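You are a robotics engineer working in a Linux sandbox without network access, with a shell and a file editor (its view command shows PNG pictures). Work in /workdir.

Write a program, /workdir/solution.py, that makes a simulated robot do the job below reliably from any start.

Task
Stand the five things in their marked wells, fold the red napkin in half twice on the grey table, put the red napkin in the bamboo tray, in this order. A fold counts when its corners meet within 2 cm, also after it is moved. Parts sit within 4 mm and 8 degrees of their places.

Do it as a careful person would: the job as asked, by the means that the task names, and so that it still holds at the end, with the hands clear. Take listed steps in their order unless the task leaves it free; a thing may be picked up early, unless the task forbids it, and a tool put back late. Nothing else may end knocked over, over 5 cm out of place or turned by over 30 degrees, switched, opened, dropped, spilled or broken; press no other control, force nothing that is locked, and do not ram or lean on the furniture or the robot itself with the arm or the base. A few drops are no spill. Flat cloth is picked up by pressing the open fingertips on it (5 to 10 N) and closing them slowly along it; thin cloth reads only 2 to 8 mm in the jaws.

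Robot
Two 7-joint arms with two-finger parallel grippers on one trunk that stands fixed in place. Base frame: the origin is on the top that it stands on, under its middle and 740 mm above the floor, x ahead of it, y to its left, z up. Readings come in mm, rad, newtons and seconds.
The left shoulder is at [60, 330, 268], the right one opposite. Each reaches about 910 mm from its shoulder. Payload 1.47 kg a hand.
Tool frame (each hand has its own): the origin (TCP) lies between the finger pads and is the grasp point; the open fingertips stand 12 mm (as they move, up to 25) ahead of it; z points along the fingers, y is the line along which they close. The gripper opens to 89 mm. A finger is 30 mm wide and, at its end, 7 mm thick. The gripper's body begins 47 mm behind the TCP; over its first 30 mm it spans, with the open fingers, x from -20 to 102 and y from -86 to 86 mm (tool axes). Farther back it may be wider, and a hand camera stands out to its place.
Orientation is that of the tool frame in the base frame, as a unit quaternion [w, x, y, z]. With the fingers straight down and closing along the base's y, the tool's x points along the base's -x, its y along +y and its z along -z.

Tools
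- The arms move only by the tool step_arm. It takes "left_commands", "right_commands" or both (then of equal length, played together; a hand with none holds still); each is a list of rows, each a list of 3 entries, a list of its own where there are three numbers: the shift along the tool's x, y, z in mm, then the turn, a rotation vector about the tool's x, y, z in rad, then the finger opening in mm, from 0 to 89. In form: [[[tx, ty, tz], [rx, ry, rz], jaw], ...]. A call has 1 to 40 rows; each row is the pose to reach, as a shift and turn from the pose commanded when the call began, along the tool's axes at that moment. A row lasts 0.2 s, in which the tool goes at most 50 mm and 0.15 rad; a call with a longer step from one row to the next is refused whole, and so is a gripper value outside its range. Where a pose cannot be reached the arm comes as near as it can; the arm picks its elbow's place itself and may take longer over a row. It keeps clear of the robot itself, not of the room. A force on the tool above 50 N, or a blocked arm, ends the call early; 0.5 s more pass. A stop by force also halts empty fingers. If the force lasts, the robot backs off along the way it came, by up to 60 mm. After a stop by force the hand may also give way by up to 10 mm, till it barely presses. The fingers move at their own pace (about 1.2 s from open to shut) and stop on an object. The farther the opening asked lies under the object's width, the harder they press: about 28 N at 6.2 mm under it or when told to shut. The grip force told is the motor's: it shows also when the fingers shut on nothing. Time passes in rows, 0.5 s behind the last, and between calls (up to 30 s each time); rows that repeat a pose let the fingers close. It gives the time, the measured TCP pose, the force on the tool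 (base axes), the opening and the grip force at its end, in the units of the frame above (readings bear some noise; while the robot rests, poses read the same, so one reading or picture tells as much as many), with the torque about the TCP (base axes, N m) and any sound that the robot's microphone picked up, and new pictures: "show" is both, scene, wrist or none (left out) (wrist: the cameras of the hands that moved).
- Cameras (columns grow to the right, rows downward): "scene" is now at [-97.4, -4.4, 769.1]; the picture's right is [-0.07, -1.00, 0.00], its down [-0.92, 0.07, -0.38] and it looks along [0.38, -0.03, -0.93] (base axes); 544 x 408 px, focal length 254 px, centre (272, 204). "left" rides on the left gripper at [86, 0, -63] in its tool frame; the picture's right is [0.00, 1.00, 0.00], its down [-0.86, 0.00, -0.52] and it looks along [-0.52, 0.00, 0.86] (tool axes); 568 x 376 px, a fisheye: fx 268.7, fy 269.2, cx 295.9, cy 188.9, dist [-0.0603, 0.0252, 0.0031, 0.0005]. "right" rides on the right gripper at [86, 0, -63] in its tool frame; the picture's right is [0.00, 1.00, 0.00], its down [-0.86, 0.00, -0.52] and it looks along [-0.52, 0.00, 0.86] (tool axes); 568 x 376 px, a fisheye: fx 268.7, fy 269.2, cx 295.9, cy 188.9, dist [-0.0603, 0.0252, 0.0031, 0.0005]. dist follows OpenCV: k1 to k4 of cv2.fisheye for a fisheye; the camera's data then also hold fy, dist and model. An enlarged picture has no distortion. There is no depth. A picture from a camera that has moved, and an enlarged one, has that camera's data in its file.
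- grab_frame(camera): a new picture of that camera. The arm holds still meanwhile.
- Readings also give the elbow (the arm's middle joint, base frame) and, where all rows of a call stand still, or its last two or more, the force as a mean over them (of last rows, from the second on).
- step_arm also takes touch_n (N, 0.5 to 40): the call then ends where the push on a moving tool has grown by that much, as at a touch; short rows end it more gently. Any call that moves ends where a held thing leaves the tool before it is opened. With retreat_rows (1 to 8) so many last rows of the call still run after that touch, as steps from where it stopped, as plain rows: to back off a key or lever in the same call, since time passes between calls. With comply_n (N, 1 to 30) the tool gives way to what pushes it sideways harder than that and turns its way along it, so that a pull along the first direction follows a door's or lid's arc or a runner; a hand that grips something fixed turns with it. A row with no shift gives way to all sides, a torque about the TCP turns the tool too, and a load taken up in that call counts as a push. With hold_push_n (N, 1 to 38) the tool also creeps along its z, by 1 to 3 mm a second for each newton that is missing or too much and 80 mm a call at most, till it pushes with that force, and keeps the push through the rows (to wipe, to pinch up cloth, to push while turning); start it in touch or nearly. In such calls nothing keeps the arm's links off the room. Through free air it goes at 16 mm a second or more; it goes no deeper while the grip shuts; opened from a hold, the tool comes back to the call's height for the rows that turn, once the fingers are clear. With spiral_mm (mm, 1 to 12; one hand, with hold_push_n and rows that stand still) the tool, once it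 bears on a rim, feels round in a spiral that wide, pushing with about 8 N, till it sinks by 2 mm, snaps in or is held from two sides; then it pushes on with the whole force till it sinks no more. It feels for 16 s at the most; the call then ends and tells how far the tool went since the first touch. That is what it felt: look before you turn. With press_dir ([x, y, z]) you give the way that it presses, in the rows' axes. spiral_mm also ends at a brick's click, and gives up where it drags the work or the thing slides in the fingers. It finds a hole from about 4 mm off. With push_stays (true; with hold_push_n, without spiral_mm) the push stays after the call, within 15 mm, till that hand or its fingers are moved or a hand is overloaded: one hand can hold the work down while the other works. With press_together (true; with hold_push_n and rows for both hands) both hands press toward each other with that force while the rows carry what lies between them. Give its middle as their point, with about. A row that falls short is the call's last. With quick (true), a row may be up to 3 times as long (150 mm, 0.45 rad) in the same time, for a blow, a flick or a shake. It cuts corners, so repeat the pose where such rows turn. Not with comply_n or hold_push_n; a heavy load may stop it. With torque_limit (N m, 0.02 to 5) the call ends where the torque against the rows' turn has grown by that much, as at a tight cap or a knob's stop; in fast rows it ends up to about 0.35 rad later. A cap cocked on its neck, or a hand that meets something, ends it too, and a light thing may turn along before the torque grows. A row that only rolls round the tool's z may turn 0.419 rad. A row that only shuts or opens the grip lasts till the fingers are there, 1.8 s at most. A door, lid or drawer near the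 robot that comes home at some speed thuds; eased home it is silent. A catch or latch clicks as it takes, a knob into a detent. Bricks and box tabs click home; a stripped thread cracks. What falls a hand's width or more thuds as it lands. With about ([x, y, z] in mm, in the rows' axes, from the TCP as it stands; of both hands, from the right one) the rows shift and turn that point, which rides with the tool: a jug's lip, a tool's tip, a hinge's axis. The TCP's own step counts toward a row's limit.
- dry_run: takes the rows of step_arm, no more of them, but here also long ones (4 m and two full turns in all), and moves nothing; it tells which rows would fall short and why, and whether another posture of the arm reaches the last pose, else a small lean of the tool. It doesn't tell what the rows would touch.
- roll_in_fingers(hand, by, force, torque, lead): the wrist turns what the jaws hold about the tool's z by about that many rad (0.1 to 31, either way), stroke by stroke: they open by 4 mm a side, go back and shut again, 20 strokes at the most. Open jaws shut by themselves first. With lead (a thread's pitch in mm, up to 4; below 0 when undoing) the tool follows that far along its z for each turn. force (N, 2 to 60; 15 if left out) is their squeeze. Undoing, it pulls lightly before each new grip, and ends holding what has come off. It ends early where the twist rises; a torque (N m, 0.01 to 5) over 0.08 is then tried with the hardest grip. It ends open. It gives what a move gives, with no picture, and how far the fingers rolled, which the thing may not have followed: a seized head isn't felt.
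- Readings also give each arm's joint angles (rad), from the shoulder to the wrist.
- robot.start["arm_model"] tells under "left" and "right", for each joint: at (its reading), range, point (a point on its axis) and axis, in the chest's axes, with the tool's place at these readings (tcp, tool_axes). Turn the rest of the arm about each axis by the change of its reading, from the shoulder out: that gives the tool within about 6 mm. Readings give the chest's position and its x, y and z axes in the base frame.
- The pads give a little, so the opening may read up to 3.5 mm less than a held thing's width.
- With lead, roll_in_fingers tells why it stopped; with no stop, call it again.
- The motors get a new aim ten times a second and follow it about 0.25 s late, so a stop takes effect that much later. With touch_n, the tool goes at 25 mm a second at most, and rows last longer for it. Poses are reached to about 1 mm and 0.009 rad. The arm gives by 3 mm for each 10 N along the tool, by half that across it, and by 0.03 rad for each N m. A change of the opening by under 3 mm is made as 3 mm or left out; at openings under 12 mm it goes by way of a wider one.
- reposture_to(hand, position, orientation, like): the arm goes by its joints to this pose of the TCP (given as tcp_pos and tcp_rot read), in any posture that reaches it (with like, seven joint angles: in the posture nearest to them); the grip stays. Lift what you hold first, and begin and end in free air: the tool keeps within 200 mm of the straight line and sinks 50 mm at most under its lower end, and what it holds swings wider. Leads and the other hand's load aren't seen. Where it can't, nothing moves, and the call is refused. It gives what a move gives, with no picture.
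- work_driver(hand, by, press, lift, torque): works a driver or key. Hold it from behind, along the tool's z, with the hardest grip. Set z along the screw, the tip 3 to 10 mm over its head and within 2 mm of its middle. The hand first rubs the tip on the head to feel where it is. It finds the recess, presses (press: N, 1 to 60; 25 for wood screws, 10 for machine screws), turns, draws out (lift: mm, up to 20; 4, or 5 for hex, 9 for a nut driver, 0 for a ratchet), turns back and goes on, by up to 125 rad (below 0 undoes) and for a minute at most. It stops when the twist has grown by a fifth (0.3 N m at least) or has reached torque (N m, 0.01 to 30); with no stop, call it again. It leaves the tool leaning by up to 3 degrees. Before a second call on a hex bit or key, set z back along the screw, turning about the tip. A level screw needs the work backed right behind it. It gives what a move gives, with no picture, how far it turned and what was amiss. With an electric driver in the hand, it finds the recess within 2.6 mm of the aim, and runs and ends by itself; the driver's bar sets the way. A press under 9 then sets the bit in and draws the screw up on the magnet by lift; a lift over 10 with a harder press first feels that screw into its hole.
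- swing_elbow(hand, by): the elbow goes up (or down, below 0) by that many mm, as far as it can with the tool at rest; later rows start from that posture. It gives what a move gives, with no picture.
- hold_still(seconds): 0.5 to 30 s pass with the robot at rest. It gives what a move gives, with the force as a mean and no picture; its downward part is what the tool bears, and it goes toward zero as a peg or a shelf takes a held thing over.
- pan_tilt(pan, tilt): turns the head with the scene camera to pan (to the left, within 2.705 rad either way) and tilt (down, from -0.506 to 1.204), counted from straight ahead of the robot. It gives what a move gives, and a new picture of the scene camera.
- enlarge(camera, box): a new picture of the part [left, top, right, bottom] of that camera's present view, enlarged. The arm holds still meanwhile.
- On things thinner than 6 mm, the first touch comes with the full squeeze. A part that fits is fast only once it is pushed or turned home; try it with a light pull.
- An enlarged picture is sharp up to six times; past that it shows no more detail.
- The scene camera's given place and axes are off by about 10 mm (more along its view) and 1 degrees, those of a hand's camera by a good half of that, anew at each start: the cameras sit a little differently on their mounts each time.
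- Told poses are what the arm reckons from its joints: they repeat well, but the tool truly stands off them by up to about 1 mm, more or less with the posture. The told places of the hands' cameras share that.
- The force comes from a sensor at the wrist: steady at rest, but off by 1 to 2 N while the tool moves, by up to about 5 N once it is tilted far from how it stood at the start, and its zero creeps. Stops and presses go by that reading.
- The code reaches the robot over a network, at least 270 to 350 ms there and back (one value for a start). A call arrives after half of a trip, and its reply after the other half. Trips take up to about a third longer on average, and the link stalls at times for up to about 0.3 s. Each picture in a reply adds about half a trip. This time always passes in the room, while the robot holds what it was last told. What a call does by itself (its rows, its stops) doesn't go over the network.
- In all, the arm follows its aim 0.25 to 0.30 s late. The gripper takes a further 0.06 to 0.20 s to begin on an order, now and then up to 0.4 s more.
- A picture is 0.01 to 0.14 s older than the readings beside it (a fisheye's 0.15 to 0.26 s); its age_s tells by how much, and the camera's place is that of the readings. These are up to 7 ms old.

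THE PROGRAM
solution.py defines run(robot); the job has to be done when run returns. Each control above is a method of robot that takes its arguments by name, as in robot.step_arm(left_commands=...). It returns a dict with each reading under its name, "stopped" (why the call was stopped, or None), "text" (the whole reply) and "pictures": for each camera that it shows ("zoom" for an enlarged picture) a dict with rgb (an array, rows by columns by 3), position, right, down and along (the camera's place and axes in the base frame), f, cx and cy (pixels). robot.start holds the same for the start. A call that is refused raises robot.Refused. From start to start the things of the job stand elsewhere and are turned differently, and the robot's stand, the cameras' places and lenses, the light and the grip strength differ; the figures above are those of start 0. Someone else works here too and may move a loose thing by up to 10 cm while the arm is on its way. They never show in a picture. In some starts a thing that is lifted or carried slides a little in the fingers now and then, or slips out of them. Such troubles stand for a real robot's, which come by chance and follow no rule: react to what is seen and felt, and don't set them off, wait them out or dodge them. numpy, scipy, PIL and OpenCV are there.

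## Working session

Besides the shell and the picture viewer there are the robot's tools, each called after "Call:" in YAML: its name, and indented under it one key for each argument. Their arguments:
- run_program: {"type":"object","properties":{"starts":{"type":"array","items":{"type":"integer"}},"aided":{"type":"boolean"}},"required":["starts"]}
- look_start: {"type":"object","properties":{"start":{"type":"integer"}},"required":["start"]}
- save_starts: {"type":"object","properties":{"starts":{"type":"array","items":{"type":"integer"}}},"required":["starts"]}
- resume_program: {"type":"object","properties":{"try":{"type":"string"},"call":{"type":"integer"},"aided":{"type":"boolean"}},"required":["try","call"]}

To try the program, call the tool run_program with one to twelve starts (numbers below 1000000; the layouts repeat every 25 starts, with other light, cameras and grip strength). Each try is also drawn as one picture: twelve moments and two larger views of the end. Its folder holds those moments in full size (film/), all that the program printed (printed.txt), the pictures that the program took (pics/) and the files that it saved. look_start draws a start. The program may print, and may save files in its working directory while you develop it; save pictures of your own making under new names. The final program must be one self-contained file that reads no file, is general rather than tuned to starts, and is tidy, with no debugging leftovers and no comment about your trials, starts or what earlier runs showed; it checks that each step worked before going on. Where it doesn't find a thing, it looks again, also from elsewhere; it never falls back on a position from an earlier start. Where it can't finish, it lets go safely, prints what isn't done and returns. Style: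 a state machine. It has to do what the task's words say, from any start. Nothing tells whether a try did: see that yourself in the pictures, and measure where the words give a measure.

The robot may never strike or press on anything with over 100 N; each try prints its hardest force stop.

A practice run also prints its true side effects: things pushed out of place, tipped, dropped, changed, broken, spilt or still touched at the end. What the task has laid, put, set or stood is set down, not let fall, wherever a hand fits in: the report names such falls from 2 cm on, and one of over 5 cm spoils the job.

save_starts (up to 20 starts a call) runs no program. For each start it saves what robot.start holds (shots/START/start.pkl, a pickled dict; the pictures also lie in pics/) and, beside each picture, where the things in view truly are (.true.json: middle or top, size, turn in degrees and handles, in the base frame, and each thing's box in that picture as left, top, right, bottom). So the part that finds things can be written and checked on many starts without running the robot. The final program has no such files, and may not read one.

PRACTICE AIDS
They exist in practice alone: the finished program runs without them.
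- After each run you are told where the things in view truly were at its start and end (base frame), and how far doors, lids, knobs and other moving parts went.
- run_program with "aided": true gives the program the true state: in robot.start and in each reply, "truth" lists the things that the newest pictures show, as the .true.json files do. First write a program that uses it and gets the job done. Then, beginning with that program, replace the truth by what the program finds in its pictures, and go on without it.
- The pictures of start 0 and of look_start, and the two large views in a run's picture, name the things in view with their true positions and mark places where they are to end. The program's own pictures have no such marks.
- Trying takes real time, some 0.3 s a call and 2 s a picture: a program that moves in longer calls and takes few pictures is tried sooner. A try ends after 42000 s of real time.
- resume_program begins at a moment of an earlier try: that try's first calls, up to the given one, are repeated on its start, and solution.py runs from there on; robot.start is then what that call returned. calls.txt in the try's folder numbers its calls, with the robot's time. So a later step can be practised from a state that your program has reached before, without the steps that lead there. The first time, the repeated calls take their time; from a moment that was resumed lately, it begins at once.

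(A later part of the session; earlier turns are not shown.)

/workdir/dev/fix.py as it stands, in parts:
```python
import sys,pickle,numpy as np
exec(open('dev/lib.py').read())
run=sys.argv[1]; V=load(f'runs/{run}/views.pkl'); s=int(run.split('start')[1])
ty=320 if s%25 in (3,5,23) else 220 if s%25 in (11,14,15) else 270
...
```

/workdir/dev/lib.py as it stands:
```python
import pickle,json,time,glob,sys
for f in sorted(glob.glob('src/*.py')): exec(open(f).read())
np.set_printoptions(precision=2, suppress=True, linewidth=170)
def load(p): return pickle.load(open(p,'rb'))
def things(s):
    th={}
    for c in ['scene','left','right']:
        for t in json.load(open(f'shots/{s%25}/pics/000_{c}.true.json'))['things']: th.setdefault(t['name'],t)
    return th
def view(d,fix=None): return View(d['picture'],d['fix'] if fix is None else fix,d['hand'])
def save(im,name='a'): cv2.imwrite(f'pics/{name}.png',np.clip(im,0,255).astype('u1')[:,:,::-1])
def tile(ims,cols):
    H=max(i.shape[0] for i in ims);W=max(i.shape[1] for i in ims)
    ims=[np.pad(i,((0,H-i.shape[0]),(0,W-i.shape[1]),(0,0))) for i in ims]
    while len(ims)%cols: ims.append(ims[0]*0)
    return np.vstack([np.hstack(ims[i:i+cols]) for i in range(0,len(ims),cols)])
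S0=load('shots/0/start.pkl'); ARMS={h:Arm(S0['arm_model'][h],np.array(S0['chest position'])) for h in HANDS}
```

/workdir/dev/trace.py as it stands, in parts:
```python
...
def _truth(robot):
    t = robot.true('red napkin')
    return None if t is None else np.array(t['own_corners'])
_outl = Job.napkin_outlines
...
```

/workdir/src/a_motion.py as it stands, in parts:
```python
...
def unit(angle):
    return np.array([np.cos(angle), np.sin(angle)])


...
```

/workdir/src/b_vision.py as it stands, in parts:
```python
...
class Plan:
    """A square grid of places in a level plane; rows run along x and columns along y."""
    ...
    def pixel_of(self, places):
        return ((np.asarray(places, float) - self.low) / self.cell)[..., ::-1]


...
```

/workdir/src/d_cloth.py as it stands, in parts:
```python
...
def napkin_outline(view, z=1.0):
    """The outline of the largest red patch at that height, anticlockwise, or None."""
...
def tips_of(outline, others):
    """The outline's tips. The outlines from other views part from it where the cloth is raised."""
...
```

Call:
run_program:
  starts: [0,1,2,4,6,9,11,13]
  aided: true

```text
start 0: the program ran to its end; ended at 771 s after 429 calls; force stops 0; side effects: none; picture: runs/019_start0/film.png
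truly, at the start (base frame, mm): salt shaker middle [89.0, -233.0, 32.0], turned -155.0 degrees; pepper shaker middle [356.0, -372.0, 32.0], turned -31.0 degrees; oil cruet middle [430.0, -299.0, 38.0], turned -31.0 degrees; toothpick case middle [225.0, -190.0, 36.0], turned 85.0 degrees; water cup middle [337.0, -213.0, 36.0], turned -119.0 degrees; red napkin middle [321.0, -45.0, 18.0], its own corners [[302.0, -93.0, 1.0], [224.0, -34.0, 17.0], [289.0, 75.0, 1.0], [430.0, -140.0, 3.0]], 32% lying open; grey table top [153.0, -15.0, 0.0], turned -90.0 degrees; taste tray top [341.0, 270.0, 5.0], turned 90.0 degrees; hand grip middle [285.0, -560.0, 6.0], turned 90.0 degrees; bamboo tray middle [301.0, 270.0, 10.0], turned 90.0 degrees; seed catcher middle [285.0, -655.0, 10.0], turned 90.0 degrees; cap nut middle [195.0, -555.0, 9.0], turned -90.0 degrees
truly, at the end (base frame, mm): salt shaker middle [89.0, -233.0, 32.0], turned -155.0 degrees; pepper shaker middle [187.0, 216.0, 37.0], turned 8.0 degrees; oil cruet middle [186.0, 265.0, 43.0], turned -29.0 degrees; toothpick case middle [186.0, 309.0, 41.0], turned 61.0 degrees; water cup middle [186.0, 361.0, 41.0], turned -111.0 degrees; red napkin middle [321.0, -45.0, 18.0], its own corners [[302.0, -93.0, 1.0], [224.0, -34.0, 17.0], [289.0, 75.0, 1.0], [430.0, -140.0, 3.0]], 32% lying open; grey table top [153.0, -15.0, 0.0], turned -90.0 degrees; taste tray top [339.0, 270.0, 5.0], turned 90.0 degrees; red mailer left wall top middle [345.0, 657.0, 2.0], turned to 0.0 degrees (shut 90.0, open 0.0); red mailer left inner wall middle [345.0, 624.0, 2.0], turned to 0.0 degrees (shut 90.0, open 0.0); red mailer left outer wall middle [345.0, 691.0, 2.0], turned to -0.0 degrees (shut 90.0, open 0.0);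 red mailer left front ear middle [426.0, 702.0, 2.0], turned to -0.0 degrees (shut 90.0, open 0.0); sea salt tin middle [301.0, 525.0, 9.0], turned 176.0 degrees; red mailer middle [345.0, 810.0, 2.0], turned 90.0 degrees; red mailer front wall middle [427.0, 810.0, 2.0], turned to 0.0 degrees (shut 90.0, open 0.0); cap nut middle [195.0, -555.0, 9.0], turned -90.0 degrees
truly, parts that move: red mailer left inner wall turns from 90 (shut) to 0 (open) degrees: 0 at the start, 0 to 0 on the way, 0 at the end; red mailer left front ear turns from 90 (shut) to 0 (open) degrees: -0 at the start, -0 to -0 on the way, -0 at the end; red mailer left lid wing turns from 90 (shut) to 0 (open) degrees: 0 at the start, 0 to 0 on the way, 0 at the end; red mailer back wall turns from 90 (shut) to 0 (open) degrees: -0 at the start, -0 to -0 on the way, -0 at the end; red mailer lid turns from 90 (shut) to 0 (open) degrees: -0 at the start, -0 to -0 on the way, -0 at the end; red mailer tuck flap turns from 90 (shut) to 0 (open) degrees: -0 at the start, -0 to -0 on the way, -0 at the end; red mailer left wall top turns from 90 (shut) to 0 (open) degrees: 0 at the start, 0 to 0 on the way, 0 at the end; red mailer left outer wall turns from 90 (shut) to 0 (open) degrees: -0 at the start, -0 to -0 on the way, -0 at the end

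start 1: the program ran to its end; ended at 752 s after 354 calls; force stops 0; side effects: none; picture: runs/019_start1/film.png
truly, at the start (base frame, mm): salt shaker middle [380.0, -248.0, 32.0], turned -126.0 degrees; pepper shaker middle [379.0, -371.0, 32.0], turned 136.0 degrees; oil cruet middle [308.0, -409.0, 38.0], turned -138.0 degrees; toothpick case middle [303.0, -322.0, 36.0], turned -84.0 degrees; water cup middle [202.0, -228.0, 36.0], turned -104.0 degrees; red napkin middle [281.0, -71.0, 18.0], its own corners [[257.0, -121.0, 1.0], [161.0, -75.0, 22.0], [219.0, 52.0, 1.0], [417.0, -102.0, 1.0]], 37% lying open; grey table top [153.0, -15.0, 0.0], turned -90.0 degrees; taste tray top [341.0, 270.0, 5.0], turned 90.0 degrees; hand grip middle [285.0, -560.0, 6.0], turned 90.0 degrees; bamboo tray middle [301.0, 270.0, 10.0], turned 90.0 degrees; seed catcher middle [285.0, -655.0, 10.0], turned 90.0 degrees; cap nut middle [195.0, -555.0, 9.0], turned -90.0 degrees; juice cup middle [285.0, -745.0, 20.0], turned 90.0 degrees; crossbar middle [205.0, -685.0, 9.0], turned 90.0 degrees
truly, at the end (base frame, mm): salt shaker middle [188.0, 170.0, 37.0], turned -110.0 degrees; pepper shaker middle [188.0, 216.0, 37.0], turned 175.0 degrees; oil cruet middle [189.0, 264.0, 43.0], turned -90.0 degrees; toothpick case middle [187.0, 308.0, 41.0], turned -135.0 degrees; water cup middle [187.0, 359.0, 41.0], turned -109.0 degrees; red napkin middle [327.0, -165.0, 12.0], its own corners [[372.0, -27.0, 1.0], [256.0, -156.0, 5.0], [348.0, -92.0, 1.0], [306.0, -125.0, 1.0]], 27% lying open; grey table top [153.0, -15.0, 0.0], turned -90.0 degrees; taste tray top [340.0, 270.0, 5.0], turned 90.0 degrees; red mailer left inner wall middle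 [345.0, 624.0, 2.0], turned to 0.0 degrees (shut 90.0, open 0.0); red mailer left wall top middle [345.0, 657.0, 2.0], turned to 0.0 degrees (shut 90.0, open 0.0); red mailer left outer wall middle [345.0, 691.0, 2.0], turned to -0.0 degrees (shut 90.0, open 0.0); red mailer left front ear middle [426.0, 702.0, 2.0], turned to -0.0 degrees (shut 90.0, open 0.0); sea salt tin middle [301.0, 525.0, 9.0], turned 176.0 degrees; red mailer left back ear middle [263.0, 702.0, 2.0], turned to 0.0 degrees (shut 90.0, open 0.0); red mailer middle [345.0, 810.0, 2.0], turned 90.0 degrees; red mailer front wall middle [427.0, 810.0, 2.0], turned to 0.0 degrees (shut 90.0, open 0.0)
truly, parts that move: red mailer left wall top turns from 90 (shut) to 0 (open) degrees: 0 at the start, 0 to 0 on the way, 0 at the end; red mailer left inner wall turns from 90 (shut) to 0 (open) degrees: 0 at the start, 0 to 0 on the way, 0 at the end; red mailer left outer wall turns from 90 (shut) to 0 (open) degrees: -0 at the start, -0 to -0 on the way, -0 at the end; red mailer left front ear turns from 90 (shut) to 0 (open) degrees: -0 at the start, -0 to -0 on the way, -0 at the end; red mailer front wall turns from 90 (shut) to 0 (open) degrees: 0 at the start, 0 to 0 on the way, 0 at the end; red mailer left back ear turns from 90 (shut) to 0 (open) degrees: 0 at the start, 0 to 0 on the way, 0 at the end; red mailer lid turns from 90 (shut) to 0 (open) degrees: -0 at the start, -0 to -0 on the way, -0 at the end

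start 2: the program ran to its end; ended at 577 s after 267 calls; force stops 0; side effects: none; picture: runs/019_start2/film.png
truly, at the start (base frame, mm): salt shaker middle [344.0, -422.0, 32.0], turned -141.0 degrees; pepper shaker middle [369.0, -235.0, 32.0], turned -122.0 degrees; oil cruet middle [199.0, -296.0, 38.0], turned 159.0 degrees; toothpick case middle [265.0, -324.0, 36.0], turned 90.0 degrees; water cup middle [337.0, -334.0, 36.0], turned 65.0 degrees; red napkin middle [306.0, -74.0, 18.0], its own corners [[309.0, -138.0, 1.0], [192.0, -49.0, 37.0], [224.0, 13.0, 1.0], [421.0, -91.0, 1.0]], 32% lying open; grey table top [153.0, -15.0, 0.0], turned -90.0 degrees; taste tray top [341.0, 270.0, 5.0], turned 90.0 degrees; hand grip middle [285.0, -560.0, 6.0], turned 90.0 degrees; seed catcher middle [285.0, -655.0, 10.0], turned 90.0 degrees; cap nut middle [195.0, -555.0, 9.0], turned -90.0 degrees; juice cup middle [285.0, -745.0, 20.0], turned 90.0 degrees; crossbar middle [205.0, -685.0, 9.0], turned 90.0 degrees
truly, at the end (base frame, mm): salt shaker middle [187.0, 166.0, 37.0], turned -92.0 degrees; pepper shaker middle [187.0, 212.0, 37.0], turned -108.0 degrees; oil cruet middle [186.0, 260.0, 43.0], turned 168.0 degrees; toothpick case middle [186.0, 305.0, 41.0], turned 145.0 degrees; water cup middle [187.0, 357.0, 41.0], turned 94.0 degrees; red napkin middle [344.0, -219.0, 12.0], its own corners [[391.0, -181.0, 5.0], [177.0, -270.0, 3.0], [304.0, -62.0, 1.0], [330.0, -179.0, 2.0]], 27% lying open; grey table top [153.0, -15.0, 0.0], turned -90.0 degrees; taste tray top [339.0, 268.0, 5.0], turned 90.0 degrees; red mailer left inner wall middle [345.0, 624.0, 2.0], turned to 0.0 degrees (shut 90.0, open 0.0);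 red mailer left wall top middle [345.0, 657.0, 2.0], turned to 0.0 degrees (shut 90.0, open 0.0); red mailer left outer wall middle [345.0, 691.0, 2.0], turned to -0.0 degrees (shut 90.0, open 0.0); red mailer left front ear middle [426.0, 702.0, 2.0], turned to -0.0 degrees (shut 90.0, open 0.0); sea salt tin middle [301.0, 525.0, 9.0], turned 176.0 degrees; red mailer left back ear middle [263.0, 702.0, 2.0], turned to 0.0 degrees (shut 90.0, open 0.0); red mailer middle [345.0, 810.0, 2.0], turned 90.0 degrees; red mailer front wall middle [427.0, 810.0, 2.0], turned to 0.0 degrees (shut 90.0, open 0.0)
truly, parts that move: red mailer left inner wall turns from 90 (shut) to 0 (open) degrees: 0 at the start, 0 to 0 on the way, 0 at the end; red mailer left wall top turns from 90 (shut) to 0 (open) degrees: 0 at the start, 0 to 0 on the way, 0 at the end; red mailer left outer wall turns from 90 (shut) to 0 (open) degrees: -0 at the start, -0 to -0 on the way, -0 at the end; red mailer left front ear turns from 90 (shut) to 0 (open) degrees: -0 at the start, -0 to -0 on the way, -0 at the end; red mailer front wall turns from 90 (shut) to 0 (open) degrees: 0 at the start, 0 to 0 on the way, 0 at the end; red mailer left lid wing turns from 90 (shut) to 0 (open) degrees: 0 at the start, 0 to 0 on the way, 0 at the end; red mailer left back ear turns from 90 (shut) to 0 (open) degrees: 0 at the start, 0 to 0 on the way, 0 at the end

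start 4: the program ran to its end; ended at 898 s after 430 calls; force stops 0; side effects: none; picture: runs/019_start4/film.png
truly, at the start (base frame, mm): salt shaker middle [196.0, -393.0, 32.0], turned -167.0 degrees; pepper shaker middle [302.0, -407.0, 32.0], turned 54.0 degrees; oil cruet middle [305.0, -344.0, 38.0], turned 80.0 degrees; toothpick case middle [472.0, -392.0, 36.0], turned -77.0 degrees; water cup middle [267.0, -251.0, 36.0], turned -92.0 degrees; red napkin middle [316.0, -94.0, 19.0], its own corners [[304.0, -132.0, 1.0], [221.0, -126.0, 17.0], [270.0, 28.0, 1.0], [414.0, -113.0, 1.0]], 33% lying open; grey table top [153.0, -15.0, 0.0], turned -90.0 degrees; taste tray top [341.0, 270.0, 5.0], turned 90.0 degrees; hand grip middle [285.0, -560.0, 6.0], turned 90.0 degrees; seed catcher middle [285.0, -655.0, 10.0], turned 90.0 degrees; cap nut middle [195.0, -555.0, 9.0], turned -90.0 degrees; crossbar middle [205.0, -685.0, 9.0], turned 90.0 degrees; juice cup middle [285.0, -745.0, 20.0], turned 90.0 degrees; star nut middle [148.0, -675.0, 9.0], turned -90.0 degrees; washer middle [85.0, -551.0, 17.0], turned 90.0 degrees; press spindle middle [85.0, -650.0, 49.0], turned 90.0 degrees
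truly, at the end (base frame, mm): salt shaker middle [186.0, 168.0, 37.0], turned -112.0 degrees; pepper shaker middle [185.0, 214.0, 37.0], turned 104.0 degrees; oil cruet middle [185.0, 263.0, 43.0], turned 115.0 degrees; toothpick case middle [184.0, 307.0, 41.0], turned -37.0 degrees; water cup middle [184.0, 359.0, 41.0], turned -85.0 degrees; red napkin middle [340.0, -232.0, 8.0], its own corners [[391.0, -113.0, 10.0], [173.0, -206.0, 14.0], [281.0, -129.0, 2.0], [478.0, -295.0, 1.0]], 43% lying open; grey table top [153.0, -15.0, 0.0], turned -90.0 degrees; taste tray top [338.0, 270.0, 5.0], turned 90.0 degrees; red mailer left inner wall middle [345.0, 624.0, 2.0], turned to 0.0 degrees (shut 90.0, open 0.0); red mailer left wall top middle [345.0, 657.0, 2.0], turned to 0.0 degrees (shut 90.0, open 0.0); red mailer left outer wall middle [345.0, 691.0, 2.0], turned to -0.0 degrees (shut 90.0, open 0.0); red mailer left front ear middle [426.0, 702.0, 2.0], turned to -0.0 degrees (shut 90.0, open 0.0); sea salt tin middle [301.0, 525.0, 9.0], turned 176.0 degrees; red mailer left back ear middle [263.0, 702.0, 2.0], turned to 0.0 degrees (shut 90.0, open 0.0); red mailer middle [345.0, 810.0, 2.0], turned 90.0 degrees; red mailer front wall middle [427.0, 810.0, 2.0], turned to 0.0 degrees (shut 90.0, open 0.0)
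truly, parts that move: red mailer left wall top turns from 90 (shut) to 0 (open) degrees: 0 at the start, 0 to 0 on the way, 0 at the end; red mailer left inner wall turns from 90 (shut) to 0 (open) degrees: 0 at the start, 0 to 0 on the way, 0 at the end; red mailer left outer wall turns from 90 (shut) to 0 (open) degrees: -0 at the start, -0 to -0 on the way, -0 at the end; red mailer left front ear turns from 90 (shut) to 0 (open) degrees: -0 at the start, -0 to -0 on the way, -0 at the end; red mailer front wall turns from 90 (shut) to 0 (open) degrees: 0 at the start, 0 to 0 on the way, 0 at the end; red mailer left lid wing turns from 90 (shut) to 0 (open) degrees: 0 at the start, 0 to 0 on the way, 0 at the end; red mailer left back ear turns from 90 (shut) to 0 (open) degrees: 0 at the start, 0 to 0 on the way, 0 at the end

start 6: the program ran to its end; ended at 605 s after 256 calls; force stops 0; side effects: none; picture: runs/019_start6/film.png
truly, at the start (base frame, mm): salt shaker middle [256.0, -214.0, 32.0], turned -48.0 degrees; pepper shaker middle [241.0, -385.0, 32.0], turned 180.0 degrees; oil cruet middle [483.0, -285.0, 38.0], turned -176.0 degrees; toothpick case middle [355.0, -371.0, 36.0], turned 91.0 degrees; water cup middle [357.0, -280.0, 36.0], turned -101.0 degrees; red napkin middle [279.0, -53.0, 17.0], its own corners [[253.0, -73.0, 1.0], [168.0, -18.0, 22.0], [262.0, 68.0, 1.0], [386.0, -140.0, 1.0]], 35% lying open; grey table top [153.0, -15.0, 0.0], turned -90.0 degrees; taste tray top [340.0, 270.0, 5.0], turned 90.0 degrees; crossbar middle [205.0, -685.0, 9.0], turned 90.0 degrees; seed catcher middle [285.0, -655.0, 10.0], turned 90.0 degrees; juice cup middle [285.0, -745.0, 20.0], turned 90.0 degrees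; spacer tube middle [85.0, -705.0, 53.0], turned 90.0 degrees; press spindle middle [85.0, -650.0, 49.0], turned 90.0 degrees; star nut middle [148.0, -675.0, 9.0], turned -90.0 degrees; spacer tube middle [85.0, -755.0, 53.0], turned 90.0 degrees; star nut middle [148.0, -750.0, 9.0], turned -90.0 degrees
truly, at the end (base frame, mm): salt shaker middle [189.0, 169.0, 37.0], turned -48.0 degrees; pepper shaker middle [188.0, 216.0, 37.0], turned -133.0 degrees; oil cruet middle [187.0, 264.0, 43.0], turned -152.0 degrees; toothpick case middle [188.0, 309.0, 41.0], turned 131.0 degrees; water cup middle [189.0, 360.0, 41.0], turned -79.0 degrees; red napkin middle [352.0, -230.0, 13.0], its own corners [[405.0, -206.0, 30.0], [342.0, -253.0, 1.0], [161.0, -241.0, 10.0], [296.0, -252.0, 20.0]], 20% lying open; grey table top [153.0, -15.0, 0.0], turned -90.0 degrees; taste tray top [340.0, 270.0, 5.0], turned 90.0 degrees; red mailer left inner wall middle [344.0, 624.0, 2.0], turned to 0.0 degrees (shut 90.0, open 0.0); red mailer left wall top middle [344.0, 657.0, 2.0], turned to 0.0 degrees (shut 90.0, open 0.0); red mailer left outer wall middle [344.0, 691.0, 2.0], turned to -0.0 degrees (shut 90.0, open 0.0); red mailer left front ear middle [426.0, 702.0, 2.0], turned to -0.0 degrees (shut 90.0, open 0.0); sea salt tin middle [300.0, 525.0, 9.0], turned 176.0 degrees; red mailer left back ear middle [263.0, 702.0, 2.0], turned to 0.0 degrees (shut 90.0, open 0.0); red mailer middle [344.0, 810.0, 2.0], turned 90.0 degrees; red mailer front wall middle [427.0, 810.0, 2.0], turned to 0.0 degrees (shut 90.0, open 0.0)
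truly, parts that move: red mailer left inner wall turns from 90 (shut) to 0 (open) degrees: 0 at the start, 0 to 0 on the way, 0 at the end; red mailer left wall top turns from 90 (shut) to 0 (open) degrees: 0 at the start, 0 to 0 on the way, 0 at the end; red mailer left outer wall turns from 90 (shut) to 0 (open) degrees: -0 at the start, -0 to -0 on the way, -0 at the end; red mailer left front ear turns from 90 (shut) to 0 (open) degrees: -0 at the start, -0 to -0 on the way, -0 at the end; red mailer front wall turns from 90 (shut) to 0 (open) degrees: 0 at the start, 0 to 0 on the way, 0 at the end; red mailer left back ear turns from 90 (shut) to 0 (open) degrees: 0 at the start, 0 to 0 on the way, 0 at the end; red mailer tuck flap turns from 90 (shut) to 0 (open) degrees: -0 at the start, -0 to -0 on the way, -0 at the end

start 9: the program ran to its end; ended at 764 s after 435 calls; force stops 0; side effects: none; picture: runs/019_start9/film.png
truly, at the start (base frame, mm): salt shaker middle [361.0, -404.0, 32.0], turned 144.0 degrees; pepper shaker middle [326.0, -347.0, 32.0], turned -86.0 degrees; oil cruet middle [206.0, -293.0, 38.0], turned 124.0 degrees; toothpick case middle [432.0, -283.0, 36.0], turned 7.0 degrees; water cup middle [387.0, -212.0, 36.0], turned 179.0 degrees; red napkin middle [278.0, -18.0, 17.0], its own corners [[245.0, -89.0, 5.0], [171.0, -16.0, 19.0], [210.0, 87.0, 1.0], [431.0, -29.0, 1.0]], 36% lying open; grey table top [153.0, -15.0, 0.0], turned -90.0 degrees; taste tray top [341.0, 270.0, 5.0], turned 90.0 degrees; hand grip middle [285.0, -560.0, 6.0], turned 90.0 degrees; seed catcher middle [285.0, -655.0, 10.0], turned 90.0 degrees; cap nut middle [195.0, -555.0, 9.0], turned -90.0 degrees
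truly, at the end (base frame, mm): salt shaker middle [361.0, -404.0, 32.0], turned 144.0 degrees; pepper shaker middle [188.0, 214.0, 37.0], turned -92.0 degrees; oil cruet middle [188.0, 262.0, 43.0], turned 141.0 degrees; toothpick case middle [188.0, 307.0, 41.0], turned 31.0 degrees; water cup middle [189.0, 359.0, 41.0], turned -169.0 degrees; red napkin middle [278.0, -18.0, 17.0], its own corners [[245.0, -89.0, 5.0], [171.0, -16.0, 19.0], [210.0, 87.0, 1.0], [431.0, -29.0, 1.0]], 36% lying open; grey table top [153.0, -15.0, 0.0], turned -90.0 degrees; taste tray top [341.0, 269.0, 5.0], turned 90.0 degrees; hand grip middle [285.0, -560.0, 6.0], turned 90.0 degrees; red mailer left inner wall middle [345.0, 624.0, 2.0], turned to 0.0 degrees (shut 90.0, open 0.0); red mailer left wall top middle [345.0, 657.0, 2.0], turned to 0.0 degrees (shut 90.0, open 0.0); red mailer left outer wall middle [345.0, 691.0, 2.0], turned to -0.0 degrees (shut 90.0, open 0.0); red mailer left front ear middle [426.0, 702.0, 2.0], turned to -0.0 degrees (shut 90.0, open 0.0); sea salt tin middle [301.0, 525.0, 9.0], turned 176.0 degrees; red mailer left back ear middle [263.0, 702.0, 2.0], turned to 0.0 degrees (shut 90.0, open 0.0); red mailer middle [345.0, 810.0, 2.0], turned 90.0 degrees
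truly, parts that move: red mailer left inner wall turns from 90 (shut) to 0 (open) degrees: 0 at the start, 0 to 0 on the way, 0 at the end; red mailer left wall top turns from 90 (shut) to 0 (open) degrees: 0 at the start, 0 to 0 on the way, 0 at the end; red mailer left outer wall turns from 90 (shut) to 0 (open) degrees: -0 at the start, -0 to -0 on the way, -0 at the end; red mailer left front ear turns from 90 (shut) to 0 (open) degrees: -0 at the start, -0 to -0 on the way, -0 at the end; red mailer front wall turns from 90 (shut) to 0 (open) degrees: 0 at the start, 0 to 0 on the way, 0 at the end; red mailer left lid wing turns from 90 (shut) to 0 (open) degrees: 0 at the start, 0 to 0 on the way, 0 at the end; red mailer left back ear turns from 90 (shut) to 0 (open) degrees: 0 at the start, 0 to 0 on the way, 0 at the end

start 11: the program ran to its end; ended at 721 s after 432 calls; force stops 0; side effects: none; picture: runs/019_start11/film.png
truly, at the start (base frame, mm): salt shaker middle [318.0, -351.0, 32.0], turned 96.0 degrees; pepper shaker middle [449.0, -274.0, 32.0], turned 166.0 degrees; oil cruet middle [257.0, -265.0, 38.0], turned 100.0 degrees; toothpick case middle [441.0, -345.0, 36.0], turned -108.0 degrees; water cup middle [212.0, -386.0, 36.0], turned 164.0 degrees; red napkin middle [261.0, -110.0, 19.0], its own corners [[250.0, -168.0, 1.0], [146.0, -79.0, 30.0], [213.0, 8.0, 1.0], [392.0, -174.0, 4.0]], 33% lying open; grey table top [153.0, -65.0, 0.0], turned -90.0 degrees; taste tray top [341.0, 220.0, 5.0], turned 90.0 degrees; hand grip middle [285.0, -610.0, 6.0], turned 90.0 degrees; cap nut middle [195.0, -605.0, 9.0], turned -90.0 degrees; seed catcher middle [285.0, -705.0, 10.0], turned 90.0 degrees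; bamboo tray middle [301.0, 220.0, 10.0], turned 90.0 degrees
truly, at the end (base frame, mm): salt shaker middle [301.0, -404.0, 15.0], turned 161.0 degrees; pepper shaker middle [188.0, 166.0, 37.0], turned -172.0 degrees; oil cruet middle [188.0, 213.0, 43.0], turned 111.0 degrees; toothpick case middle [188.0, 259.0, 41.0], turned -73.0 degrees; water cup middle [188.0, 310.0, 41.0], turned -141.0 degrees; red napkin middle [261.0, -110.0, 19.0], its own corners [[250.0, -168.0, 1.0], [146.0, -79.0, 30.0], [213.0, 8.0, 1.0], [392.0, -174.0, 4.0]], 33% lying open; grey table top [153.0, -65.0, 0.0], turned -90.0 degrees; taste tray top [341.0, 220.0, 5.0], turned 90.0 degrees; bamboo tray middle [301.0, 220.0, 10.0], turned 90.0 degrees; red mailer left outer wall middle [345.0, 641.0, 2.0], turned to -0.0 degrees (shut 90.0, open 0.0); red mailer left wall top middle [345.0, 607.0, 2.0], turned to 0.0 degrees (shut 90.0, open 0.0); red mailer left front ear middle [426.0, 652.0, 2.0], turned to -0.0 degrees (shut 90.0, open 0.0); red mailer left inner wall middle [345.0, 574.0, 2.0], turned to 0.0 degrees (shut 90.0, open 0.0); red mailer left back ear middle [263.0, 652.0, 2.0], turned to 0.0 degrees (shut 90.0, open 0.0); red mailer middle [345.0, 760.0, 2.0], turned 90.0 degrees; red mailer front wall middle [427.0, 760.0, 2.0], turned to 0.0 degrees (shut 90.0, open 0.0)
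truly, parts that move: red mailer front wall turns from 90 (shut) to 0 (open) degrees: 0 at the start, 0 to 0 on the way, 0 at the end; red mailer back wall turns from 90 (shut) to 0 (open) degrees: -0 at the start, -0 to -0 on the way, -0 at the end; red mailer left lid wing turns from 90 (shut) to 0 (open) degrees: 0 at the start, 0 to 0 on the way, 0 at the end; red mailer lid turns from 90 (shut) to 0 (open) degrees: -0 at the start, -0 to -0 on the way, -0 at the end; red mailer tuck flap turns from 90 (shut) to 0 (open) degrees: -0 at the start, -0 to -0 on the way, -0 at the end; red mailer left outer wall turns from 90 (shut) to 0 (open) degrees: -0 at the start, -0 to -0 on the way, -0 at the end; red mailer left wall top turns from 90 (shut) to 0 (open) degrees: 0 at the start, 0 to 0 on the way, 0 at the end; red mailer left front ear turns from 90 (shut) to 0 (open) degrees: -0 at the start, -0 to -0 on the way, -0 at the end

start 13: the program ran to its end; ended at 672 s after 375 calls; force stops 0; side effects: none; picture: runs/019_start13/film.png
truly, at the start (base frame, mm): salt shaker middle [341.0, -261.0, 32.0], turned -125.0 degrees; pepper shaker middle [218.0, -204.0, 32.0], turned -9.0 degrees; oil cruet middle [374.0, -450.0, 38.0], turned 9.0 degrees; toothpick case middle [188.0, -428.0, 36.0], turned 8.0 degrees; water cup middle [416.0, -346.0, 36.0], turned 105.0 degrees; red napkin middle [249.0, -69.0, 17.0], its own corners [[226.0, -95.0, 1.0], [147.0, -51.0, 20.0], [232.0, 50.0, 1.0], [335.0, -126.0, 1.0]], 31% lying open; grey table top [154.0, -15.0, 0.0], turned -90.0 degrees; taste tray top [340.0, 270.0, 5.0], turned 90.0 degrees; hand grip middle [286.0, -560.0, 6.0], turned 90.0 degrees; seed catcher middle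 [285.0, -655.0, 10.0], turned 90.0 degrees; cap nut middle [196.0, -555.0, 9.0], turned -90.0 degrees; bamboo tray middle [300.0, 270.0, 10.0], turned 90.0 degrees; juice cup middle [286.0, -745.0, 20.0], turned 90.0 degrees; crossbar middle [206.0, -685.0, 9.0], turned 90.0 degrees
truly, at the end (base frame, mm): salt shaker middle [341.0, -261.0, 32.0], turned -125.0 degrees; pepper shaker middle [218.0, -204.0, 32.0], turned -9.0 degrees; oil cruet middle [374.0, -450.0, 38.0], turned 9.0 degrees; toothpick case middle [231.0, -468.0, 12.0], turned 48.0 degrees; water cup middle [188.0, 360.0, 41.0], turned 144.0 degrees; red napkin middle [249.0, -69.0, 17.0], its own corners [[226.0, -95.0, 1.0], [147.0, -51.0, 20.0], [232.0, 50.0, 1.0], [335.0, -126.0, 1.0]], 31% lying open; grey table top [154.0, -15.0, 0.0], turned -90.0 degrees; taste tray top [341.0, 270.0, 5.0], turned 90.0 degrees; bamboo tray middle [301.0, 270.0, 10.0], turned 90.0 degrees; red mailer left inner wall middle [344.0, 624.0, 2.0], turned to 0.0 degrees (shut 90.0, open 0.0); red mailer left wall top middle [344.0, 657.0, 2.0], turned to 0.0 degrees (shut 90.0, open 0.0); red mailer left outer wall middle [344.0, 691.0, 2.0], turned to -0.0 degrees (shut 90.0, open 0.0); red mailer left front ear middle [426.0, 702.0, 2.0], turned to -0.0 degrees (shut 90.0, open 0.0); sea salt tin middle [301.0, 525.0, 9.0], turned 176.0 degrees; red mailer left back ear middle [263.0, 702.0, 2.0], turned to 0.0 degrees (shut 90.0, open 0.0); red mailer middle [344.0, 810.0, 2.0], turned 90.0 degrees
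truly, parts that move: red mailer left wall top turns from 90 (shut) to 0 (open) degrees: 0 at the start, 0 to 0 on the way, 0 at the end; red mailer left inner wall turns from 90 (shut) to 0 (open) degrees: 0 at the start, 0 to 0 on the way, 0 at the end; red mailer left outer wall turns from 90 (shut) to 0 (open) degrees: -0 at the start, -0 to -0 on the way, -0 at the end; red mailer left front ear turns from 90 (shut) to 0 (open) degrees: -0 at the start, -0 to -0 on the way, -0 at the end; red mailer left back ear turns from 90 (shut) to 0 (open) degrees: 0 at the start, 0 to 0 on the way, 0 at the end; red mailer front wall turns from 90 (shut) to 0 (open) degrees: 0 at the start, 0 to 0 on the way, 0 at the end
```

```bash
cd /workdir; for s in 0 9 11 13 4; do echo "== $s"; grep -n "Trouble\|Not done\|Error" runs/019_start$s/log.txt | cut -c1-170 | awk -F: '{k=$3$4; if(k!=p) print; p=k}' | head -8; done; echo; for s in 1 2 4 6; do echo "== $s"; sed -n '/STATE survey_napkin/,$p' runs/019_start$s/log.txt | grep -v "STATE\|square" | sed 's/np.float64//g; s/, /,/g' | cut -c1-150; done
```

```text
== 0
42:Trouble: the salt shaker is not where it was seen
135:Not done: the salt shaker is not in its well; the napkin is not folded twice; the napkin is not in the tray.
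== 9
44:Trouble: the salt shaker is not where it was seen
137:Not done: the salt shaker is not in its well; the napkin is not folded twice; the napkin is not in the tray.
== 11
42:Trouble: the salt shaker is not where it was seen
57:Trouble: stopped in row 6 (right hand): the held thing left the tool; the commanded pose is now the measured one
64:Trouble: the salt shaker is not where it was seen
136:Not done: the salt shaker is not in its well; the napkin is not folded twice; the napkin is not in the tray.
== 13
7:Trouble: stopped in row 5 (right hand): the held thing left the tool; the commanded pose is now the measured one
15:Trouble: the toothpick case is not where it was seen
110:Not done: the toothpick case is not in its well; the oil cruet is not in its well; the pepper shaker is not in its well; the salt shaker is not in its well; the napki
== 4
25:Trouble: the water cup does not go into its well
60:Trouble: the salt shaker is not where it was seen
139:Not done: the napkin is not folded twice; the napkin is not in the tray.

== 1
   TRUE [[257,-121,1],[161,-75,22],[219,52,1],[417,-102,1]] 0.37 top 56.0
   pinch {'left': ([239.0,31.0],(5.6),'corner',2,28),'right': ([406.0,-89.0],(-0.2),'corner',3,17)}
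   pinched [((26.2),1.9),((25.8),0.7)]
Trouble: the right hand does not hold the napkin
   feel False [([238.5,31.5,39.0],(-4.0),[0.0,0.3,-0.1])]
   TRUE [[257,-121,1],[161,-77,22],[212,47,3],[431,-96,1]] 0.37 top 55.0
   pinch {'left': ([231.0,28.0],(5.6),'corner',2,27),'right': ([248.0,-135.0],(-1.6),'corner',0,17)}
   pinched [((25.9),1.9),((28.0),3.3)]
   feel True [([190.3,34.0,346.9],(-3.1),[3.3,0.5,-0.3]),([453.9,35.9,345.9],(-4.1),[-3.5,-0.1,0.8])]
   TRUE [[441,-236,5],[367,-221,1],[183,-268,18],[400,-54,1]] 0.4 top 53.0
   pinch {'left': ([197.0,-262.0],(0.7),'corner',2,15),'right': ([422.0,-276.0],(-1.1),'corner',0,44)}
   pinched [((24.9),1.9),((28.4),10.7)]
   feel False [([176.8,34.9,346.7],(-3.3),[0.1,0.6,-0.1]),([465.2,35.6,346.5],(-3.5),[-0.4,0.1,0.9])]
   TRUE [[469,-193,2],[424,-160,1],[178,-261,2],[352,-7,1]] 0.45 top 45.0
   pinch {'left': ([346.0,-25.0],(5.1),'corner',3,19),'right': ([468.0,-229.0],(-0.5),'corner',0,36)}
   pinched [((26.9),14.1),((28.2),14.4)]
Trouble: the left hand does not hold the napkin
   feel False [([429.8,35.2,42.5],(-0.5),[0.0,0.3,1.5])]
   TRUE [[444,68,1],[394,95,4],[366,-17,1],[385,103,1]] 0.16 top 74.0
   pinch {'right': ([335.0,36.0],(-4.3),'corner',2,62)}
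   pinched [((30.0),1.5)]
   TRUE [[372,-27,1],[256,-156,5],[348,-92,1],[306,-125,1]] 0.27 top 49.0
Not done: the napkin is not folded twice; the napkin is not in the tray.
== 2
   TRUE [[309,-138,1],[192,-49,37],[224,13,1],[421,-91,1]] 0.32 top 52.0
   pinch {'left': ([249.0,0.0],(6.0),'corner',2,28),'right': ([302.0,-139.0],(-1.5),'corner',0,8)}
   pinched [((26.0),1.9),((27.3),2.4)]
   feel True [([202.7,35.6,345.8],(-4.2),[3.5,0.0,0.0]),([439.5,35.9,344.9],(-5.1),[-3.0,-0.3,-0.6])]
   TRUE [[443,-155,16],[394,-101,1],[195,-266,2],[431,-103,8]] 0.31 top 49.0
   pinch {'left': ([214.0,-254.0],(0.7),'corner',2,23),'right': ([448.0,-240.0],(1.8),'corner',0,85)}
   pinched [((25.0),1.6),((28.3),3.6)]
   feel True [([189.0,35.4,346.1],(-3.9),[2.9,0.1,-0.6]),([454.6,35.8,346.2],(-3.8),[-2.7,0.0,-0.2])]
Trouble: a hand fell short of its goal
   TRUE [[432,-155,18],[415,-48,1],[189,-258,20],[448,-104,5]] 0.31 top 51.0
   pinch {'left': ([415.0,-79.0],(4.7),'corner',1,31),'right': ([453.0,-244.0],(-1.0),'corner',0,91)}
   pinched [((26.0),0.0),((28.6),7.6)]
Trouble: the left hand does not hold the napkin
   feel False [([453.5,-243.0,39.8],(-3.2),[-0.1,-0.1,-0.3])]
   TRUE [[445,-148,18],[402,-49,1],[191,-283,1],[441,-101,2]] 0.33 top 46.0
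   pinch {'left': ([405.0,-81.0],(4.8),'corner',1,32),'right': ([456.0,-247.0],(-1.2),'corner',0,99)}
   pinched [((26.1),0.0),((27.4),4.0)]
Trouble: the left hand does not hold the napkin
   feel False [([456.0,-246.6,39.3],(-3.7),[0.1,-0.2,-0.6])]
   TRUE [[461,-147,17],[386,-53,1],[204,-308,1],[434,-103,2]] 0.33 top 43.0
   pinch {'left': ([390.0,-85.0],(4.9),'corner',1,32),'right': ([462.0,-248.0],(-1.3),'corner',0,101)}
   pinched [((26.1),1.9),((27.2),2.9)]
   feel True [([183.5,35.5,346.6],(-3.4),[3.5,0.1,-0.3]),([460.0,36.3,344.3],(-5.7),[-3.3,-0.4,-0.3])]
   TRUE [[391,-181,5],[177,-270,3],[304,-62,1],[330,-179,2]] 0.27 top 57.0
Not done: the napkin is not folded twice; the napkin is not in the tray.
== 4
   TRUE [[304,-132,1],[221,-126,17],[270,28,1],[414,-113,1]] 0.33 top 55.0
   pinch {'left': ([235.0,-121.0],(0.4),'corner',1,15),'right': ([417.0,-116.0],(-1.2),'corner',3,4)}
   pinched [((29.0),2.8),((26.3),2.4)]
   feel True [([184.2,36.6,346.4],(-3.6),[3.0,-0.1,-0.3]),([461.5,35.0,344.7],(-5.3),[-3.1,0.0,0.2])]
   TRUE [[252,-153,1],[156,-252,5],[302,-93,1],[431,-247,1]] 0.33 top 48.0
   pinch {'left': ([180.0,-248.0],(0.5),'corner',1,24),'right': ([440.0,-245.0],(-0.6),'corner',3,9)}
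   pinched [((26.5),2.4),((26.8),1.6)]
   feel False [([176.1,36.5,345.9],(-4.1),[0.8,0.0,-0.2]),([464.9,36.5,344.8],(-5.2),[-0.6,-0.3,0.2])]
   TRUE [[256,-71,3],[145,-238,7],[294,-54,1],[493,-187,1]] 0.4 top 44.0
   pinch {'left': ([301.0,-71.0],(4.9),'corner',2,18),'right': ([487.0,-209.0],(-0.1),'corner',3,23)}
   pinched [((26.6),2.0),((26.0),10.8)]
   feel True [([192.9,35.8,347.9],(-2.1),[3.0,0.0,0.1]),([453.4,36.2,344.8],(-5.2),[-2.6,-0.2,-0.1])]
   TRUE [[417,23,2],[202,-34,1],[183,-280,6],[452,-236,4]] 0.58 top 39.0
   pinch {'left': ([400.0,-3.0],(4.2),'corner',0,31),'right': ([443.0,-232.0],(-0.8),'corner',3,10)}
   pinched [((25.9),2.0),((25.8),3.2)]
   feel True [([210.5,35.3,346.8],(-3.2),[3.0,0.1,0.2]),([431.9,35.7,350.1],(0.1),[-2.7,0.1,0.1])]
   TRUE [[189,-251,1],[239,24,1],[310,-54,14],[425,-224,17]] 0.43 top 47.0
   pinch {'left': ([331.0,-7.0],(1.0),'corner',2,51),'right': ([423.0,-243.0],(-0.2),'corner',3,19)}
   pinched [((26.7),2.8),((25.2),2.4)]
   feel True [([196.8,36.2,348.1],(-1.9),[3.3,0.2,0.2]),([446.4,36.3,345.7],(-4.3),[-3.0,0.0,0.2])]
   TRUE [[391,-113,10],[173,-206,14],[281,-129,2],[478,-295,1]] 0.43 top 41.0
Not done: the napkin is not folded twice; the napkin is not in the tray.
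== 6
   TRUE [[253,-73,1],[168,-18,22],[262,68,1],[386,-140,1]] 0.35 top 53.0
   pinch {'left': ([279.0,44.0],(5.4),'corner',2,29),'right': ([234.0,-101.0],(-2.0),'corner',0,35)}
   pinched [((26.0),2.0),((27.5),3.2)]
   feel False [([177.3,36.7,346.7],(-3.3),[0.7,0.4,-0.3]),([467.3,33.5,346.2],(-3.8),[0.0,0.6,0.6])]
   TRUE [[426,-164,19],[396,-48,1],[165,-251,5],[431,-94,1]] 0.36 top 39.0
   pinch {'left': ([393.0,-77.0],(4.6),'corner',1,29),'right': ([473.0,-242.0],(-1.4),'corner',0,91)}
   pinched [((26.3),1.5),((29.4),2.4)]
   feel True [([233.7,35.6,345.7],(-4.3),[2.5,0.5,-0.1]),([411.5,33.5,348.3],(-1.7),[-2.5,0.5,0.3])]
   TRUE [[429,-147,1],[404,-25,1],[260,26,9],[249,-204,2]] 0.49 top 37.0
   pinch {'left': ([271.0,3.0],(5.3),'corner',2,26),'right': ([441.0,-176.0],(0.2),'corner',0,32)}
   pinched [((25.9),2.4),((27.3),1.5)]
   feel True [([201.4,36.3,347.3],(-2.7),[2.4,0.0,-0.7]),([441.1,37.2,344.9],(-5.1),[-2.4,0.8,1.1])]
   TRUE [[443,-150,22],[442,-94,6],[177,-261,5],[360,-91,4]] 0.37 top 33.0
   pinch {'left': ([381.0,-96.0],(4.8),'corner',3,21),'right': ([471.0,-244.0],(-1.1),'corner',0,98)}
   pinched [((26.5),1.5),((27.6),2.0)]
   feel True [([216.5,34.0,347.6],(-2.4),[2.1,-0.2,-0.5]),([426.4,36.4,344.0],(-6.0),[-2.1,1.0,1.0])]
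   TRUE [[364,-205,13],[255,-195,16],[294,-28,9],[236,-198,1]] 0.27 top 31.0
   pinch {'left': ([295.0,-57.0],(4.9),'corner',2,29),'right': ([414.0,-260.0],(-0.6),'corner',0,75)}
   pinched [((25.4),11.2),((27.4),2.4)]
   feel True [([182.5,36.0,346.7],(-3.3),[2.8,0.2,-0.8]),([459.8,36.0,346.0],(-4.0),[-2.6,0.7,0.6])]
   TRUE [[405,-206,30],[342,-253,1],[161,-241,10],[296,-252,20]] 0.2 top 50.0
Not done: the napkin is not folded twice; the napkin is not in the tray.
```

```bash
cd /workdir && cat > dev/t9.py <<'E'
# plan pictures of napkin surveys: t9.py run_start... 
exec(open('dev/lib.py').read())
P=Plan((120,-360),(520,120),1.35)
def surveys(run):
    V=[d for d in load(f'runs/{run}/views.pkl') if d['tag']=='survey_napkin']
    return [V[i:i+3] for i in range(0,len(V)-2,3)]
def truth_of(d): return [t for t in d['truth'] if t['name']=='red napkin'][0]
def draw(S,k=1):
    vs=[view(d) for d in S]; os_=[napkin_outline(v) for v in vs]
    im=np.ascontiguousarray(P.draw(vs[k],vs[k].rgb,1.0)[::-1,::-1])*1.25
    px=lambda p:tuple(int(a) for a in (np.array(im.shape[1::-1])-1-P.pixel_of(p[:2])))
    for i,c in enumerate(truth_of(S[k])['own_corners']):
        cv2.circle(im,px(np.array(c)),3,(0,255,0),1); cv2.putText(im,str(i),px(np.array(c)+[-4,-4,0]),0,0.4,(0,255,0),1)
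    for t in tips_of(os_[1],os_[::2]):
        cv2.putText(im,'%d'%(t.trust*100),px(t.place+14*unit(t.outward)+[-4,8]),0,0.38,(255,255,0),1)
    return im
if __name__=='__main__':
    ims=[]
    for run in sys.argv[1:]:
        row=[draw(S) for S in surveys(run)][:5]; ims+=row+[row[0]*0]*(5-len(row))
    save(tile(ims,5))
E
python3 dev/t9.py 019_start1 019_start2 019_start4 019_start6
```

```text
(no output)
```

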